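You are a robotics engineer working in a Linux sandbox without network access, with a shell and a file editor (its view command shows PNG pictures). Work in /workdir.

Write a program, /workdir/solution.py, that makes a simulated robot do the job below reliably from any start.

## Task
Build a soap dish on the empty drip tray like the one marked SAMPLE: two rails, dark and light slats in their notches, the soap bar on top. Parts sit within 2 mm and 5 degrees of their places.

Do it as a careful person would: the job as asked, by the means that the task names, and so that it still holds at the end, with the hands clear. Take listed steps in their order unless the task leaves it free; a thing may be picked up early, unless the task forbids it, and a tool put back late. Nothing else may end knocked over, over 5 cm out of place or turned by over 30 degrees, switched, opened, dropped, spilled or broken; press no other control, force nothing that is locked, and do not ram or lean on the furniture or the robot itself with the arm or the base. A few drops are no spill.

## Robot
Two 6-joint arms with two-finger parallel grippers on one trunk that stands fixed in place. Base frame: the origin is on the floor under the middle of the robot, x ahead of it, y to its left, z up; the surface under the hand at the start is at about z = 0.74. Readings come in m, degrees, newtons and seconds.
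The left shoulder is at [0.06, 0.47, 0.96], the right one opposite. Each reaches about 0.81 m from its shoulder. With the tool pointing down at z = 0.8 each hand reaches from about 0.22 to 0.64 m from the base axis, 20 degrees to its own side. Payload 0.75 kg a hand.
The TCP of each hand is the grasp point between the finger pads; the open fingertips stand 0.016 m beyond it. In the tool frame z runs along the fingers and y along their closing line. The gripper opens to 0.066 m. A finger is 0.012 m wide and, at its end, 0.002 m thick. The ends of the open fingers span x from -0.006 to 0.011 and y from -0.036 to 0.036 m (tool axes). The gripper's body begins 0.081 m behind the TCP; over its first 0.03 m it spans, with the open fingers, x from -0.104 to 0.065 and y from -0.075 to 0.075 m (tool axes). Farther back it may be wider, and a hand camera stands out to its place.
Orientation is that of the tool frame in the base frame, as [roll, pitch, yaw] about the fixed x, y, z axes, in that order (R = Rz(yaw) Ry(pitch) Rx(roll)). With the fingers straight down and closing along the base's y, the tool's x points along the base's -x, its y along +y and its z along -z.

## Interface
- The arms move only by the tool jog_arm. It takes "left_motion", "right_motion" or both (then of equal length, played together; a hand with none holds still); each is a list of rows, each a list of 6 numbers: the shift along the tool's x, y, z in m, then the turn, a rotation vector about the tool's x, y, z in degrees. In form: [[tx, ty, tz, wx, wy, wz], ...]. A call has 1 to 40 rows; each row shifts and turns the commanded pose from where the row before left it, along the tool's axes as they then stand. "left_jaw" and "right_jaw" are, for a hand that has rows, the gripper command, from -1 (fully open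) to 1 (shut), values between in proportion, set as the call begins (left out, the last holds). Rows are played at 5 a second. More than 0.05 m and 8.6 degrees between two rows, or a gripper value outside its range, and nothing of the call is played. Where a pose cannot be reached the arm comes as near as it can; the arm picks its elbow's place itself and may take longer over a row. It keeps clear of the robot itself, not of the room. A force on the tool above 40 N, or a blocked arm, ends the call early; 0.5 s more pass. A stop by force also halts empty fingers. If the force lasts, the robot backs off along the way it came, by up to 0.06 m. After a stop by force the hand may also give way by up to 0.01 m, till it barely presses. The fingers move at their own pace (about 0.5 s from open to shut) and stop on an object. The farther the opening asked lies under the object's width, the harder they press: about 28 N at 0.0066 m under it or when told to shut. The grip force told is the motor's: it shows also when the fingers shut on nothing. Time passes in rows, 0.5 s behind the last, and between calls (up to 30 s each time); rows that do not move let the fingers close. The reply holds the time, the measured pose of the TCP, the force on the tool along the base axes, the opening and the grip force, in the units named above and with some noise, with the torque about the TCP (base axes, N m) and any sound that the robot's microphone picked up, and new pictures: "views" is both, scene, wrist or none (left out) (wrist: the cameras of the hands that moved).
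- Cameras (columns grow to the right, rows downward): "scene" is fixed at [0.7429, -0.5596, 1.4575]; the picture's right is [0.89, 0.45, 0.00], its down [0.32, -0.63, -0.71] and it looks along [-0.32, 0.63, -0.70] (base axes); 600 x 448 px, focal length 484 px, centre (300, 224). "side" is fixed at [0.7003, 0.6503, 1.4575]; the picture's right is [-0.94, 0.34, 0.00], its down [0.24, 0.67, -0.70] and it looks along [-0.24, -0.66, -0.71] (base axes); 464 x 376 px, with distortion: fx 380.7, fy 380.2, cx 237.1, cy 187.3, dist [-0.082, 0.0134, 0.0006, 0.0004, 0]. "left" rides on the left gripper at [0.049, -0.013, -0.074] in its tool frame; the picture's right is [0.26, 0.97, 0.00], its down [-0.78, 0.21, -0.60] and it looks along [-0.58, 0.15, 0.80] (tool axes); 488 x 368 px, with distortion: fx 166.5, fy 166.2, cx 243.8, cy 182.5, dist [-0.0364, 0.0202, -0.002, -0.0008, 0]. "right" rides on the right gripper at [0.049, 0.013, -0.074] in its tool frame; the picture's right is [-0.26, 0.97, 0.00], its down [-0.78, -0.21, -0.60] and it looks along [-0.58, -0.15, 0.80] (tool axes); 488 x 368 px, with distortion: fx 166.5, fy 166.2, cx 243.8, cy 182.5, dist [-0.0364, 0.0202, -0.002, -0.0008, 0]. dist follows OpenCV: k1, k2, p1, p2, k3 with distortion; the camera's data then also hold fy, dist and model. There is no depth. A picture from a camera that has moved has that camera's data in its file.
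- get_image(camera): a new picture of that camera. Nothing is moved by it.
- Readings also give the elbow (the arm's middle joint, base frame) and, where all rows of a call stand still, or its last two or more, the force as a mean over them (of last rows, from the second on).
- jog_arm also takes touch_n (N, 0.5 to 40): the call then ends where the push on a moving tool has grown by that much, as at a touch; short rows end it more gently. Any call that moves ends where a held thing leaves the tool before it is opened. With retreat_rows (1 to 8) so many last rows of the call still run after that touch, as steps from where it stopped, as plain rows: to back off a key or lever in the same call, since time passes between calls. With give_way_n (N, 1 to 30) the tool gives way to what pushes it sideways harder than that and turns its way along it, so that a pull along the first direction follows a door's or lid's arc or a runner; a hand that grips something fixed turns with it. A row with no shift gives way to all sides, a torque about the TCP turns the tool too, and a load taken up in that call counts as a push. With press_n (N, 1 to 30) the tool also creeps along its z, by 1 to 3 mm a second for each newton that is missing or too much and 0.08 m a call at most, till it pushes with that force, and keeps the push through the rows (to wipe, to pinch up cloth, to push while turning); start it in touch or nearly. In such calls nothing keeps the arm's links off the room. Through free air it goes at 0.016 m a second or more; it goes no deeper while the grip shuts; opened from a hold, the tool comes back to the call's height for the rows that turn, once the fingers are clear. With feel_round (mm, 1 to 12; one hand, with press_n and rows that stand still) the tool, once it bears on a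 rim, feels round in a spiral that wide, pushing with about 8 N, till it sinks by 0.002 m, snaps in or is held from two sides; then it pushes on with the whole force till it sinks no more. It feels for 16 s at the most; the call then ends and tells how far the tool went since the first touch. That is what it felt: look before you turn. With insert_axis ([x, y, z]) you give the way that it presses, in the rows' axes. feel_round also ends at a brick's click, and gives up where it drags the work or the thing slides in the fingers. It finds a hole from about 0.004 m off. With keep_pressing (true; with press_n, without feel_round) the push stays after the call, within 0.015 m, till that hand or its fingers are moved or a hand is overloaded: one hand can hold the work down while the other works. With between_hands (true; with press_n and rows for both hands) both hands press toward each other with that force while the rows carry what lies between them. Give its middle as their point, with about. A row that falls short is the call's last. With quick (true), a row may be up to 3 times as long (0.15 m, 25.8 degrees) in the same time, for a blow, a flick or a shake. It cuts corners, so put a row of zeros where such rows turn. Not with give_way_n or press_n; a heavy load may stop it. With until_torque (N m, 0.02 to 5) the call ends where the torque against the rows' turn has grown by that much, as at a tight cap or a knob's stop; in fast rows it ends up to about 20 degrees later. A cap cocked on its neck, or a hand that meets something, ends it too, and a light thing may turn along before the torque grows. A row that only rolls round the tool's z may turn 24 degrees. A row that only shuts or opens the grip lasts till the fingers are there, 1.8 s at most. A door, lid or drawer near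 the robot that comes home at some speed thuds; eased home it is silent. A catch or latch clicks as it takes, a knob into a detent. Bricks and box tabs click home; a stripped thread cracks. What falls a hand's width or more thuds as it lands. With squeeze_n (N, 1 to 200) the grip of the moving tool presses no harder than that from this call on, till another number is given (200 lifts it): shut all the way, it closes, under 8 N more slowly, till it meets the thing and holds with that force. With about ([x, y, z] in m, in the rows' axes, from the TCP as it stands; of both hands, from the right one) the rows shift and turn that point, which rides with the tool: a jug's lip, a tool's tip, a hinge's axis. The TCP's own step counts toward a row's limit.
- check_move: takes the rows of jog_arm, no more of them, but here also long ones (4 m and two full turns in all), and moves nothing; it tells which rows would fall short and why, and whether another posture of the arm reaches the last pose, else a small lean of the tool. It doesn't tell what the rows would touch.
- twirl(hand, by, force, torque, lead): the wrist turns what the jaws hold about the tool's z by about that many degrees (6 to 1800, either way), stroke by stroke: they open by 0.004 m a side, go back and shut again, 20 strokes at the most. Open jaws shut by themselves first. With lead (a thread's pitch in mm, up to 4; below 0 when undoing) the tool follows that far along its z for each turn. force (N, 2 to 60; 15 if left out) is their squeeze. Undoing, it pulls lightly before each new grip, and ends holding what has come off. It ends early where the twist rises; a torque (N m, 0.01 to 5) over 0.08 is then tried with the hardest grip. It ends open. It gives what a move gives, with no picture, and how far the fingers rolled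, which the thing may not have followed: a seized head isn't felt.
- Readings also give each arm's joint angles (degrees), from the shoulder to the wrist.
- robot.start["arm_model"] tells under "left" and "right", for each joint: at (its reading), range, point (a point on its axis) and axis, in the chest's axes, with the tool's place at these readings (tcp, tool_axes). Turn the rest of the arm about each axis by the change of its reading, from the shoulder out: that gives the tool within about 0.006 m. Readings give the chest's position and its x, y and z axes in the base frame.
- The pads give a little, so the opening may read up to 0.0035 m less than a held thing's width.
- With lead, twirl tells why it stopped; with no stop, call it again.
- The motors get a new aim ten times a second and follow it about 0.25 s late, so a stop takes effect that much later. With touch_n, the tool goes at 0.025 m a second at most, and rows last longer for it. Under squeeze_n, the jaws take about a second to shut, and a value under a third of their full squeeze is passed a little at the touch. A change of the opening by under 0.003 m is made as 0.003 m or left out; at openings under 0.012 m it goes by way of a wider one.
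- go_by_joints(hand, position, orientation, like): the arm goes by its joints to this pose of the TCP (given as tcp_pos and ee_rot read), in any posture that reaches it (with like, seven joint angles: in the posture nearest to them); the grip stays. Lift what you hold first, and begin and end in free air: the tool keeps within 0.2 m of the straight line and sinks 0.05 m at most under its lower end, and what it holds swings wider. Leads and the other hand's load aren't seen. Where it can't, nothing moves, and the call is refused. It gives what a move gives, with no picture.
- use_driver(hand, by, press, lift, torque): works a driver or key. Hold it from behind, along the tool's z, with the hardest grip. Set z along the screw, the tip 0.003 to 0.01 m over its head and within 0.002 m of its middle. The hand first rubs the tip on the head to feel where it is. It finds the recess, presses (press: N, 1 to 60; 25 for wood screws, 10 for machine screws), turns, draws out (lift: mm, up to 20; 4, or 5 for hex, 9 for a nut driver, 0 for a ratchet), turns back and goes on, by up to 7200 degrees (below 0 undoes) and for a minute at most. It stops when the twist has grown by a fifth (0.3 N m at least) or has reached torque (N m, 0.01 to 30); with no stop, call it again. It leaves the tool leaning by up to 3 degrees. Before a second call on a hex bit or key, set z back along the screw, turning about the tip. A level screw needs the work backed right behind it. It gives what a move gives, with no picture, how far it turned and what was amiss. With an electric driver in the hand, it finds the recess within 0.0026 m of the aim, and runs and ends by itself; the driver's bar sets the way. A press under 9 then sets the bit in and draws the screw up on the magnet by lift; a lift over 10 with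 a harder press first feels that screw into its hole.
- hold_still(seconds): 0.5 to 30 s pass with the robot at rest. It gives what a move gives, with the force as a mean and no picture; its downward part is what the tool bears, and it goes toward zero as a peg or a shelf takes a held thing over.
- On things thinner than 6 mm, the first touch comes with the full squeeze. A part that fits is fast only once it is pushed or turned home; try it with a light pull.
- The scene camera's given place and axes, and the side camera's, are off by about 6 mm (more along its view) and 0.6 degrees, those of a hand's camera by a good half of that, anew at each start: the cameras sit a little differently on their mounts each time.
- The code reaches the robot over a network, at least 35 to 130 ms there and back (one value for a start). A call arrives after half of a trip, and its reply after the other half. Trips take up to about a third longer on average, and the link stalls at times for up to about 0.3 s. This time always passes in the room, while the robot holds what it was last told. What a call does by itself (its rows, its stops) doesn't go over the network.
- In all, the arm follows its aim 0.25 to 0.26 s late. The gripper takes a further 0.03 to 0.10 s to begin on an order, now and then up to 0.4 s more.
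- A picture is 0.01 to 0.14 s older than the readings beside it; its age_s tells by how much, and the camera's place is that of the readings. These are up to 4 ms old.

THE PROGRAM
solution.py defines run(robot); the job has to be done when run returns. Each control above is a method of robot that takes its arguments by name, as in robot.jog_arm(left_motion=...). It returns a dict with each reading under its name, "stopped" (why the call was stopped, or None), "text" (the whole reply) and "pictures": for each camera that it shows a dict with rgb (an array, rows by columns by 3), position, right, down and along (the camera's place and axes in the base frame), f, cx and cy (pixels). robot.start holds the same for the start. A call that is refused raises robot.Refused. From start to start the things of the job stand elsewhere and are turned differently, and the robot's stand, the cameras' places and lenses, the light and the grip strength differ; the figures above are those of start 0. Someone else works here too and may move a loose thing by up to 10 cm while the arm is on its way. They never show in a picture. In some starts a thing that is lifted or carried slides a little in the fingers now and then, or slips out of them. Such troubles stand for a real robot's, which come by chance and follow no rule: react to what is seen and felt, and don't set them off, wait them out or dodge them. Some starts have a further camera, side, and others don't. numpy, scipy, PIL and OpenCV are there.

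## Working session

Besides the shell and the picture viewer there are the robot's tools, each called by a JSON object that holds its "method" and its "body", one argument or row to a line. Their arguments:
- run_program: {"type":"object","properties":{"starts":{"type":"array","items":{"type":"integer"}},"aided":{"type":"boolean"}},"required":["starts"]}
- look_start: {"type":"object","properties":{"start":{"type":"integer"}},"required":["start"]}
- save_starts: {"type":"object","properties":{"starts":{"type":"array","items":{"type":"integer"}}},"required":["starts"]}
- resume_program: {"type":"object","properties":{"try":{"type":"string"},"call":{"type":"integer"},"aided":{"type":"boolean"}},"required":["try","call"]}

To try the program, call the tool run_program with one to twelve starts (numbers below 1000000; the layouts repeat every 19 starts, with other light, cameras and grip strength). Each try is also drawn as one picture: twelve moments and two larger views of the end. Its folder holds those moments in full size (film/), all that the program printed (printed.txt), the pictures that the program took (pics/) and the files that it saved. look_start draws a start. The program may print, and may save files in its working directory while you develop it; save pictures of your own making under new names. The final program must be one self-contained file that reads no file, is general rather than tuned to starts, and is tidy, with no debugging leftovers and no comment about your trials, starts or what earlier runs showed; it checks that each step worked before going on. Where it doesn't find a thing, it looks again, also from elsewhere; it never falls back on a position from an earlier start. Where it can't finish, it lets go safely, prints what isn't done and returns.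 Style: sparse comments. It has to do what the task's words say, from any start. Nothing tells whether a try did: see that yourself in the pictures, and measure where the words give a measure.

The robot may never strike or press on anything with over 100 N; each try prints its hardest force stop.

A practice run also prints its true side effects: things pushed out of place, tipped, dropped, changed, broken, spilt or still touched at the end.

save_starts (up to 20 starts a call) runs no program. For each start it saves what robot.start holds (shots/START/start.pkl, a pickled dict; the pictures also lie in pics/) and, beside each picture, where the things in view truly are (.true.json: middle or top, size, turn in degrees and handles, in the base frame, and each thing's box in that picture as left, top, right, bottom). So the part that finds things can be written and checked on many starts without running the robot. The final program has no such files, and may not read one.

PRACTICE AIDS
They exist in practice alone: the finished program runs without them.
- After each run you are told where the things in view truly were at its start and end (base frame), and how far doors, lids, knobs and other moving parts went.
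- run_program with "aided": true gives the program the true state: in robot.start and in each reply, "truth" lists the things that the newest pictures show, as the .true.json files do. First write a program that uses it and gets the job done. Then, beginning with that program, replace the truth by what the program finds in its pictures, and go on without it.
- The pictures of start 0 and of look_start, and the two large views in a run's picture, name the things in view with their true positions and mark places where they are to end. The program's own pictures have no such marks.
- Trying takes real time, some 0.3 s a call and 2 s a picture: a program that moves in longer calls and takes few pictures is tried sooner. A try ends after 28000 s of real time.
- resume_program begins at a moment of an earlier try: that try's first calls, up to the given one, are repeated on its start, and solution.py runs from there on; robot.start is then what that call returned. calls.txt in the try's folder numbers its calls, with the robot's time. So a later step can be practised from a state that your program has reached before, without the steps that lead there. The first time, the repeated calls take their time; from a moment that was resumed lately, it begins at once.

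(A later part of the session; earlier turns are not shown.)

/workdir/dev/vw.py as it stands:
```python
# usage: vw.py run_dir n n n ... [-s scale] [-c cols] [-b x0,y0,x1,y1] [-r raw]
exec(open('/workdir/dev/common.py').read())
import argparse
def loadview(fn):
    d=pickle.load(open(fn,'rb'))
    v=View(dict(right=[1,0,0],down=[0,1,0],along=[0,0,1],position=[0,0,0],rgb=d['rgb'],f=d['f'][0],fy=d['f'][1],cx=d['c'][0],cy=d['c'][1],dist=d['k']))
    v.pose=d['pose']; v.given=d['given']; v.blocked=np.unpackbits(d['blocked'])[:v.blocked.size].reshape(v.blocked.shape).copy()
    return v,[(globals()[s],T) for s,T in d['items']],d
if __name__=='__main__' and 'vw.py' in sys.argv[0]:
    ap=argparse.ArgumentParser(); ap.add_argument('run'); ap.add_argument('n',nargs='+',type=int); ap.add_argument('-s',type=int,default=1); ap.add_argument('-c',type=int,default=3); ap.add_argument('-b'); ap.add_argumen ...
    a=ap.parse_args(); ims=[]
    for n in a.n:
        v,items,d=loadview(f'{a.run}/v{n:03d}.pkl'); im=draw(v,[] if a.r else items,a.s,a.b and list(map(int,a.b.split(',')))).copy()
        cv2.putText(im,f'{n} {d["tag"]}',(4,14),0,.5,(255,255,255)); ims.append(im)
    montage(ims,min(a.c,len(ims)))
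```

{"method": "resume_program", "body": {
  "try": "runs/015_start0",
  "call": 71,
  "aided": true
}}

```text
start 0: the program crashed; ended at 549 s after 192 calls; force stops 0; side effects: none; picture: runs/016_start0/film.png
truly, at the start (base frame, m): notched rail middle [0.331, 0.098, 0.75], turned -72.0 degrees; notched rail middle [0.608, -0.191, 0.75], turned -53.0 degrees; dark slat middle [0.439, -0.175, 0.749], turned -52.0 degrees; light slat middle [0.7, 0.274, 0.749], turned -101.0 degrees; dark slat middle [0.425, 0.038, 0.749], turned -49.0 degrees; light slat middle [0.687, 0.174, 0.749], turned 15.0 degrees; dark slat middle [0.526, 0.232, 0.749], turned -30.0 degrees; spearmint soap bar middle [0.388, 0.244, 0.752], turned 6.0 degrees; rosemary scent bottle middle [0.448, -0.305, 0.788], turned -87.0 degrees; spearmint scent bottle middle [0.538, -0.285, 0.788], turned -86.0 degrees; drip tray middle [0.588, 0.03, 0.748], turned -90.0 degrees; eucalyptus scent bottle middle [0.633, -0.315, 0.788], turned -96.0 degrees
truly, at the end (base frame, m): notched rail middle [0.561, 0.031, 0.758], turned -90.0 degrees; notched rail middle [0.615, 0.031, 0.758], turned 90.0 degrees; dark slat middle [0.588, -0.021, 0.767], turned -1.0 degrees; light slat middle [0.588, 0.005, 0.767], turned -1.0 degrees; dark slat middle [0.588, 0.083, 0.767], turned -1.0 degrees; light slat middle [0.588, 0.057, 0.767], turned -1.0 degrees; dark slat middle [0.59, 0.033, 0.772], turned -1.0 degrees; spearmint soap bar middle [0.356, 0.209, 0.752], turned -15.0 degrees; rosemary scent bottle middle [0.448, -0.305, 0.788], turned -87.0 degrees; spearmint scent bottle middle [0.538, -0.285, 0.788], turned -86.0 degrees; eucalyptus scent bottle middle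 [0.633, -0.315, 0.788], turned -96.0 degrees
.9 2.9 0.3] 0.45 v048
  part light agree 0.97 change [-0.9 -0.2  0.3 -0.5 -0.4 -0.2] z 27.3 tip [ 0.5 58.6 48.8] lean 6.9 v049 TRUE [588.   5. 767.] -1.0 d [-0.9 -1.2  0.3] 0.8
MOVE call 246 t 518.9 soap [388. 244.] left cost 0.0 along -12 lean 38 pickroll 0 SEAT [588.  30.] yaw -90 roll 4.6
  part soap agree 0.55 change [20.5 -9.8 -0.7  0.1  0.1  0.3] z 11.3 tip [-32.    7.9  48. ] lean 37.8 v050 TRUE [335. 247. 752.] 6.0 d [31.6  4.6 -0.7] 0.3
    learn [ 0.4 -0.1 -1.2  0.1  2.2  0.1] err [-0.5 -0.4  0.   3.4  1.1  2.6] [3.2 2.8 0.8]
  part soap agree 0.62 change [ 0.6  0.8  0.2 -0.   0.   0.1] z 12.2 tip [-10.3  -2.2  15.9] lean 38.2 v051 TRUE [335. 247. 752.] 6.0 d [29.5  3.6  0.2] 0.5
    learn [ 0.1  0.   0.4 -0.2  0.7 -0.1] err [-0.5 -0.3  0.   3.5  1.2  2.6] [3.2 2.8 0.6]
  down miss [-1.7 -0.8 -1.2] F [-9.3  4.9  3.2] gap 66.1
  shut miss [-1.6 -1.2 -1.2] F [-3.1  2.1  4.5] gap 53.2
  held soap agree 0.50 change [ 4.8  0.8 -2.4  0.2  5.2 -0.3] z 41.8 tip [-15.2   0.1   0.9] lean 43.8 v052 TRUE [340. 248. 768.] 6.0 d [20.7  2.6 13.8] 0.3
TROUBLE the left arm was stopped: stopped in row 6 (left hand): the held thing left the tool; the commanded pose is now the measured one
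REFRESH soap [360.7 250.6 781.8] {'name': 'spearmint soap bar', 'centre': [0.356, 0.209, 0.752], 'size': [0.078, 0.054, 0.024], 'yaw': -15.0, 'tilt': 0, 'foot_top_z': [0.74, 0.764]}
Traceback (most recent call last):
  File "solution.py", line 1325, in run
    aided_build(job)
    ~~~~~~~~~~~^^^^^
  File "solution.py", line 1313, in aided_build
    job.build(['dark', 'light', 'dark', 'light', 'dark']); break
    ~~~~~~~~~^^^^^^^^^^^^^^^^^^^^^^^^^^^^^^^^^^^^^^^^^^^^
  File "solution.py", line 1218, in build
    self.carry_out(self.choose(empty))
    ~~~~~~~~~~~~~~^^^^^^^^^^^^^^^^^^^^
  File "solution.py", line 1201, in carry_out
    trace("move", move.hand, move)
    ~~~~~^^^^^^^^^^^^^^^^^^^^^^^^^
  File "solution.py", line 1266, in trace
    print('MOVE call', CALLS[0], 't', LAST[0] and LAST[0]['t'], m.part.kind, m.start[:2, 3] / MM, hand.name, 'cost %.1f' % m.cost, 'along %.0f' % (tip[0] / MM), 'lean %.0f' % (np.arcsin(m.hold[0, 2]) / DEG), 'pickroll %.0f' % (np.arcsin(m.hold[2, 1]) / DEG),
                                                  ~~~~~~~^^^^^
KeyError: 't'
```

```bash
cd /workdir && grep -v -e learn -e '^  down' -e '^  shut' runs/016_start0/printed.txt | sed -e 's/ err \[.*\] [-0-9.]* v/ v/' -e 's/change \[[^]]*\]//' | cut -c1-150 | head -120
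```

```text
MOVE call 71 t None dark [ 439. -175.] right cost 0.3 along 0 lean 38 pickroll 0 SEAT [588. -22.] yaw 0 roll 10.0
  part dark agree 0.92  z 8.9 tip [-3.   1.1 44.4] lean 38.0 v001 TRUE [ 439. -175.  749.] -52.0 d [ 1.1 -4.2 -0.1] 0.5
  part dark agree 0.80  z 8.6 tip [ 1.5  1.  18. ] lean 38.2 v002 TRUE [ 439. -175.  749.] -52.0 d [ 0.7 -4.4 -0.4] 0.2
  held dark agree 0.79  z 41.9 tip [-0.3  0.   2.3] lean 36.8 v003 TRUE [ 439. -175.  782.] -52.0 d [ 0.4 -5.1 -0.1] 0.4
  tray right agree 0.93 inn [ 2.8  0.1  0.1  0.2 -0.9 -0.3] res [ 0.1 -0.1  0.4  0.1 -0.5 -0.2] v004
  held dark agree 0.84  z 56.9 tip [-0.2  0.1  2.5] lean 36.4 v005 TRUE [587. -19. 799.] 0.0 d [-0.1 -0.9 -2.1] -0.4
  tray right agree 0.91 inn [ 0.2 -0.2  0.4 -0.1 -0.3 -0.2] res [ 0.1 -0.1  0.3 -0.1 -0.2 -0.1] v006
  held dark agree 0.81  z 43.5 tip [-0.1  0.   2.6] lean 36.2 v007 TRUE [588. -21. 786.] 0.0 d [-0.2 -0.6 -2.5] -0.3
  step [0.5 3.2 8.5] F [0.1 0.  3.6]
  step [-0.6  1.1  3. ] F [-4.3 -6.2  3.3]
  step [-1.4 -0.7  3.8] F [13.7 17.  -4.8]
  step [-0.6 -0.5  2.8] F [-11.1 -12.9   4.6]
  step [ 2.1  0.8 -1.4] F [-15.2 -14.9   4.6]
  step [ 0.5  0.9 -0.3] F [15.7 15.8 -5.3]
  tray right agree 0.83 inn [-1.6  0.6  0.8  0.1  0.7 -0.1] res [-0.2  0.  -0.2  0.1  0.3  0. ] v008
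  part dark agree 0.99  z 25.8 tip [ -9.1 -26.5  30. ] lean 6.2 v009 TRUE [588. -22. 767.] 0.0 d [ 0.   0.3 -1.2] -0.0
MOVE call 99 t 227.7 dark [425.  38.] left cost 0.8 along 0 lean 33 pickroll -5 SEAT [588.  82.] yaw 0 roll -10.0
  part dark agree 1.00  z 9.1 tip [ 1.8 -0.9 46.3] lean 33.3 v010 TRUE [425.  38. 749.] -49.0 d [-0.3  1.1  0.1] 0.3
  part dark agree 0.97  z 8.7 tip [-0.6  1.1 18.4] lean 33.2 v011 TRUE [425.  38. 749.] -49.0 d [-0.5  1.2 -0.3] 0.1
  held dark agree 1.00  z 42.0 tip [-1.3 -0.1  1. ] lean 32.2 v012 TRUE [425.  36. 782.] -49.0 d [-0.3  1.  -0. ] -0.2
  tray left agree 0.93 inn [-0.7  0.4  1.9  0.   0.1 -0.1] res [-0.1 -0.1  0.2 -0.2  0.1  0. ] v013
  held dark agree 0.98  z 53.1 tip [-1.3 -0.1  1.2] lean 32.0 v014 TRUE [588.  83. 794.] 0.0 d [-1.  -0.7 -0.9] 0.4
  tray left agree 0.93 inn [-0.1  0.3  0.  -0.2 -0.1 -0. ] res [-0.   0.   0.  -0.1 -0.1 -0. ] v015
  held dark agree 0.91  z 42.0 tip [-1.4 -0.1  1.4] lean 31.8 v016 TRUE [587.  81. 784.] 0.0 d [-0.3 -0.2 -2. ] 0.1
  step [-0.3  2.8  5.9] F [-7.6  7.4  4.4]
  step [-0.3  2.6  2.4] F [-0.4  0.   3.9]
  step [-0.8  0.5  0.4] F [ 10.  -10.3  -4.5]
  step [ 1.4  0.8 -1.5] F [-8.6  8.6  5.4]
  tray left agree 0.83 inn [ 0.   0.1 -0.3 -0.8  0.4  0. ] res [-0.1 -0.  -0.  -0.5  0.3 -0. ] v017
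  part dark agree 0.97  z 25.6 tip [-9.4 19.7 35.3] lean 7.3 v018 TRUE [590.  82. 767.] 0.0 d [-1.3 -0.8 -1.4] -0.0
MOVE call 129 t 289.7 dark [526. 232.] left cost 0.8 along 0 lean 27 pickroll 5 SEAT [588.  30.] yaw 0 roll -10.0
  part dark agree 0.77  z 8.7 tip [ 0.6 -1.4 47.1] lean 27.6 v019 TRUE [526. 232. 749.] -30.0 d [ 0.2  0.4 -0.3] 0.4
  part dark agree 0.87  z 9.0 tip [-2.  -1.3 17.8] lean 26.8 v020 TRUE [526. 232. 749.] -30.0 d [0.2 0.9 0. ] 0.4
  held dark agree 1.00  z 43.6 tip [-0.5 -0.1  0.8] lean 27.1 v021 TRUE [526. 229. 784.] -29.0 d [-0.1  0.1 -0.4] -0.3
  tray left agree 0.88 inn [ 0.8 -0.2 -0.5 -0.7  0.3  0. ] res [ 0.  -0.1  0.2 -0.5  0.1  0. ] v022
  held dark agree 1.00  z 58.9 tip [-0.4 -0.1  0.8] lean 27.1 v023 TRUE [587.  28. 799.] 0.0 d [-1.1  0.4 -0.1] -0.4
  tray left agree 0.84 inn [-0.1  0.1  0.6 -0.8 -0.2 -0.1] res [-0.  -0.1  0.3 -0.6 -0.1 -0. ] v024
  held dark agree 0.99  z 42.1 tip [-0.4 -0.1  0.8] lean 26.9 v025 TRUE [589.  31. 783.] 0.0 d [-1.4 -0.5 -0.9] 0.2
  step [0.  1.2 5.2] F [-5.6  7.4  4.8]
  step [1.4 0.6 4.8] F [-10.8  12.9   7.8]
  step [ 0.4 -0.1  4.1] F [ 15.5 -16.3  -3.4]
  step [1.8 0.2 4.2] F [-10.7  11.9   4.6]
  step [6.7 0.6 3.9] F [-15.9  16.    4.8]
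  step [-0.6 -0.2  5. ] F [ 17.  -15.3  -3.2]
  step [-0.3 -0.3  1.6] F [-14.8  14.9   1.9]
  step [2.8 2.3 1.7] F [-26.5  22.1  10.9]
  step [-2.8  1.3  3.9] F [ 16.6 -16.   -1.8]
  step [0.7 4.3 3.1] F [-14.2  14.3   3.6]
  step [-1.3  0.1  1.1] F [ 15.6 -17.4  -5.8]
  step [1.  1.4 0.2] F [ 13.5 -13.9  -3.6]
  tray left agree 0.81 inn [-0.2 -0.1 -1.5  0.1  0.3  0.3] res [ 0.   0.  -0.   0.1  0.1  0.1] v026
  part dark agree 0.75  z 26.8 tip [-9.9 45.1 36.2] lean 4.9 v027 TRUE [592.  36. 773.] 0.0 d [-2.9 -3.7 -6.2] 0.1
MOVE call 166 t 364.9 light [687. 174.] left cost 0.8 along 0 lean 38 pickroll 10 SEAT [588.  56.] yaw 0 roll -10.0
  part light agree 0.93  z 9.2 tip [-0.9  0.7 37.2] lean 38.0 v028 TRUE [687. 174. 749.] 15.0 d [-0.3 -0.4  0.2] -0.8
  part light agree 0.89  z 9.3 tip [-0.3 -0.4 15.6] lean 38.0 v029 TRUE [687. 174. 749.] 15.0 d [-0.8 -0.4  0.3] -0.7
  held light agree 0.96  z 38.4 tip [-1.1 -0.1  1.6] lean 36.1 v030 TRUE [687. 171. 779.] 14.0 d [-1.5 -0.2 -0.6] 0.3
  tray left agree 0.83 inn [-0.6 -1.6  0.8  0.4  1.1  0.3] res [-0.  -0.1  0.2  0.3  0.7  0.3] v031
  held light agree 0.98  z 56.5 tip [-1.   0.1  1.8] lean 35.6 v032 TRUE [590.  57. 799.] 0.0 d [-0.4 -0.3 -2.5] 0.1
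  tray left agree 0.79 inn [-0.2  0.1 -0.   0.1  0.4  0.2] res [-0.   0.   0.   0.1  0.3  0.1] v033
  held light agree 0.99  z 47.2 tip [-1.   0.1  1.7] lean 35.6 v034 TRUE [591.  56. 790.] 0.0 d [-1.   0.1 -2.8] 0.1
  step [-0.5  1.2  5.9] F [0.  0.3 3.4]
  step [-0.3  3.6  4.4] F [-11.1  11.9   3.1]
  step [ 1.2 -0.7  4.1] F [ 11.  -11.7  -4. ]
  step [2.5 1.1 4.4] F [-3.2  4.5  3.3]
  step [4.8 0.7 3.4] F [-11.5  12.1   4.2]
  step [-2.5  0.7  4.5] F [ 12.3 -11.8  -4.7]
  step [-1.1 -0.7  3.8] F [-8.4  6.8  3.5]
  step [5.4 1.8 5. ] F [-15.6  13.7   6.3]
  step [-5.   0.6  4.1] F [ 12.  -11.2  -5.8]
  step [1.1 1.5 0.6] F [-9.9 10.3  3.4]
  step [ 0.4  1.3 -1.3] F [ 3.9 -3.8  4.6]
  tray left agree 0.74 inn [-2.1  3.1  1.2  1.2  1.1 -0.2] res [-0.4  0.   0.5  0.2  0.6  0.1] v035
  part light agree 0.98  z 25.4 tip [-11.6  33.6  35. ] lean 5.7 v036 TRUE [589.  56. 767.] -1.0 d [-1.6 -0.4 -1.6] 0.5
MOVE call 198 t 430.1 light [700. 274.] left cost 8.1 along 0 lean 15 pickroll -24 STAGE [524. 256.] yaw -60 roll 0.0
  part light agree 1.00  z 7.8 tip [-0.1  2.  42.2] lean 16.5 v037 TRUE [700. 274. 749.] -101.0 d [ 0.7 -1.7 -1.2] 0.6
  part light agree 0.98  z 8.2 tip [ 0.9  1.9 19.7] lean 16.0 v038 TRUE [700. 274. 749.] -101.0 d [ 1.  -1.6 -0.8] 0.7
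  held light agree 0.92  z 35.4 tip [0.9 0.1 1.6] lean 16.9 v039 TRUE [698. 277. 776.] -101.0 d [ 1.6 -2.4 -0.6] 1.7
  held light agree 0.89  z 36.5 tip [0.9 0.2 1.9] lean 17.3 v040 TRUE [523. 257. 779.] -61.0 d [ 1.1  0.2 -2.5] 0.5
MOVE call 217 t 460.7 light [524.1 256.5] left cost 0.2 along 0 lean 42 pickroll 0 SEAT [588.   4.] yaw 0 roll -10.0
  part light agree 1.00  z 9.1 tip [-1.  -5.1 42.8] lean 41.1 v041 TRUE [524. 257. 749.] -60.0 d [1.9 2.8 0.1] 0.6
  part light agree 0.99  z 8.7 tip [-0.6 -0.6 18.6] lean 41.4 v042 TRUE [524. 257. 749.] -60.0 d [ 2.   3.3 -0.3] 0.6
  held light agree 0.92  z 43.4 tip [-0.3  0.   2.6] lean 41.0 v043 TRUE [522. 259. 784.] -60.0 d [ 3.1  2.7 -0.6] 0.6
  tray left agree 0.80 inn [ 0.1 -2.5 -4.1 -1.4 -1.4 -0.2] res [-0.  -0.1  0.1 -0.4 -0.2 -0.1] v044
  held light agree 0.96  z 55.3 tip [-0.2  0.   2.9] lean 40.6 v045 TRUE [589.   1. 796.] -1.0 d [-1.3 -0.6 -0.7] 0.5
  tray left agree 0.80 inn [ 0.1 -0.2  0.4 -0.4 -0.4 -0.2] res [ 0.  -0.1  0.2 -0.3 -0.2 -0.1] v046
  held light agree 0.97  z 42.4 tip [-0.1  0.   2.9] lean 40.6 v047 TRUE [590.   6. 783.] 0.0 d [-0.6 -0.8 -0.6] 0.2
  step [0.1 1.7 3.6] F [ 4.1 -3.9  4.9]
  step [0.4 1.9 2.1] F [-2.1  1.5  9. ]
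  step [-0.4  0.4  2.5] F [ 13.1 -17.   -5.1]
  step [0.3 0.7 2.3] F [-10.7  13.6   6.6]
  step [ 1.2  2.2 -1.5] F [-19.1  18.1  10. ]
  step [-1.1  1.  -0.8] F [ 13.6 -16.4  -5.7]
  tray left agree 0.79 inn [-0.6 -2.8 -2.8  0.2  0.1 -0.3] res [ 0.1  0.  -0.2  0.4 -0.2  0. ] v048
  part light agree 0.97  z 27.3 tip [ 0.5 58.6 48.8] lean 6.9 v049 TRUE [588.   5. 767.] -1.0 d [-0.9 -1.2  0.3] 0.8
MOVE call 246 t 518.9 soap [388. 244.] left cost 0.0 along -12 lean 38 pickroll 0 SEAT [588.  30.] yaw -90 roll 4.6
  part soap agree 0.55  z 11.3 tip [-32.    7.9  48. ] lean 37.8 v050 TRUE [335. 247. 752.] 6.0 d [31.6  4.6 -0.7] 0.3
  part soap agree 0.62  z 12.2 tip [-10.3  -2.2  15.9] lean 38.2 v051 TRUE [335. 247. 752.] 6.0 d [29.5  3.6  0.2] 0.5
  held soap agree 0.50  z 41.8 tip [-15.2   0.1   0.9] lean 43.8 v052 TRUE [340. 248. 768.] 6.0 d [20.7  2.6 13.8] 0.3
TROUBLE the left arm was stopped: stopped in row 6 (left hand): the held thing left the tool; the commanded pose is now the measured one
REFRESH soap [360.7 250.6 781.8] {'name': 'spearmint soap bar', 'centre': [0.356, 0.209, 0.752], 'size': [0.078, 0.054, 0.024], 'yaw': -15.0, 'tilt': 
Traceback (most recent call last):
  File "solution.py", line 1325, in run
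    aided_build(job)
    ~~~~~~~~~~~^^^^^
  File "solution.py", line 1313, in aided_build
    job.build(['dark', 'light', 'dark', 'light', 'dark']); break
    ~~~~~~~~~^^^^^^^^^^^^^^^^^^^^^^^^^^^^^^^^^^^^^^^^^^^^
  File "solution.py", line 1218, in build
    self.carry_out(self.choose(empty))
    ~~~~~~~~~~~~~~^^^^^^^^^^^^^^^^^^^^
  File "solution.py", line 1201, in carry_out
    trace("move", move.hand, move)
    ~~~~~^^^^^^^^^^^^^^^^^^^^^^^^^
  File "solution.py", line 1266, in trace
    print('MOVE call', CALLS[0], 't', LAST[0] and LAST[0]['t'], m.part.kind, m.start[:2, 3] / MM, hand.name, 'cost %.1f' % m.cost, 'along %.0f' % (tip
                                                  ~~~~~~~^^^^^
```

```bash
cd /workdir && python dev/vw.py runs/016_start0 25 27 36 49 50 52 -c 2 -s 2 -b 80,0,420,220
```

```text
(no output)
```

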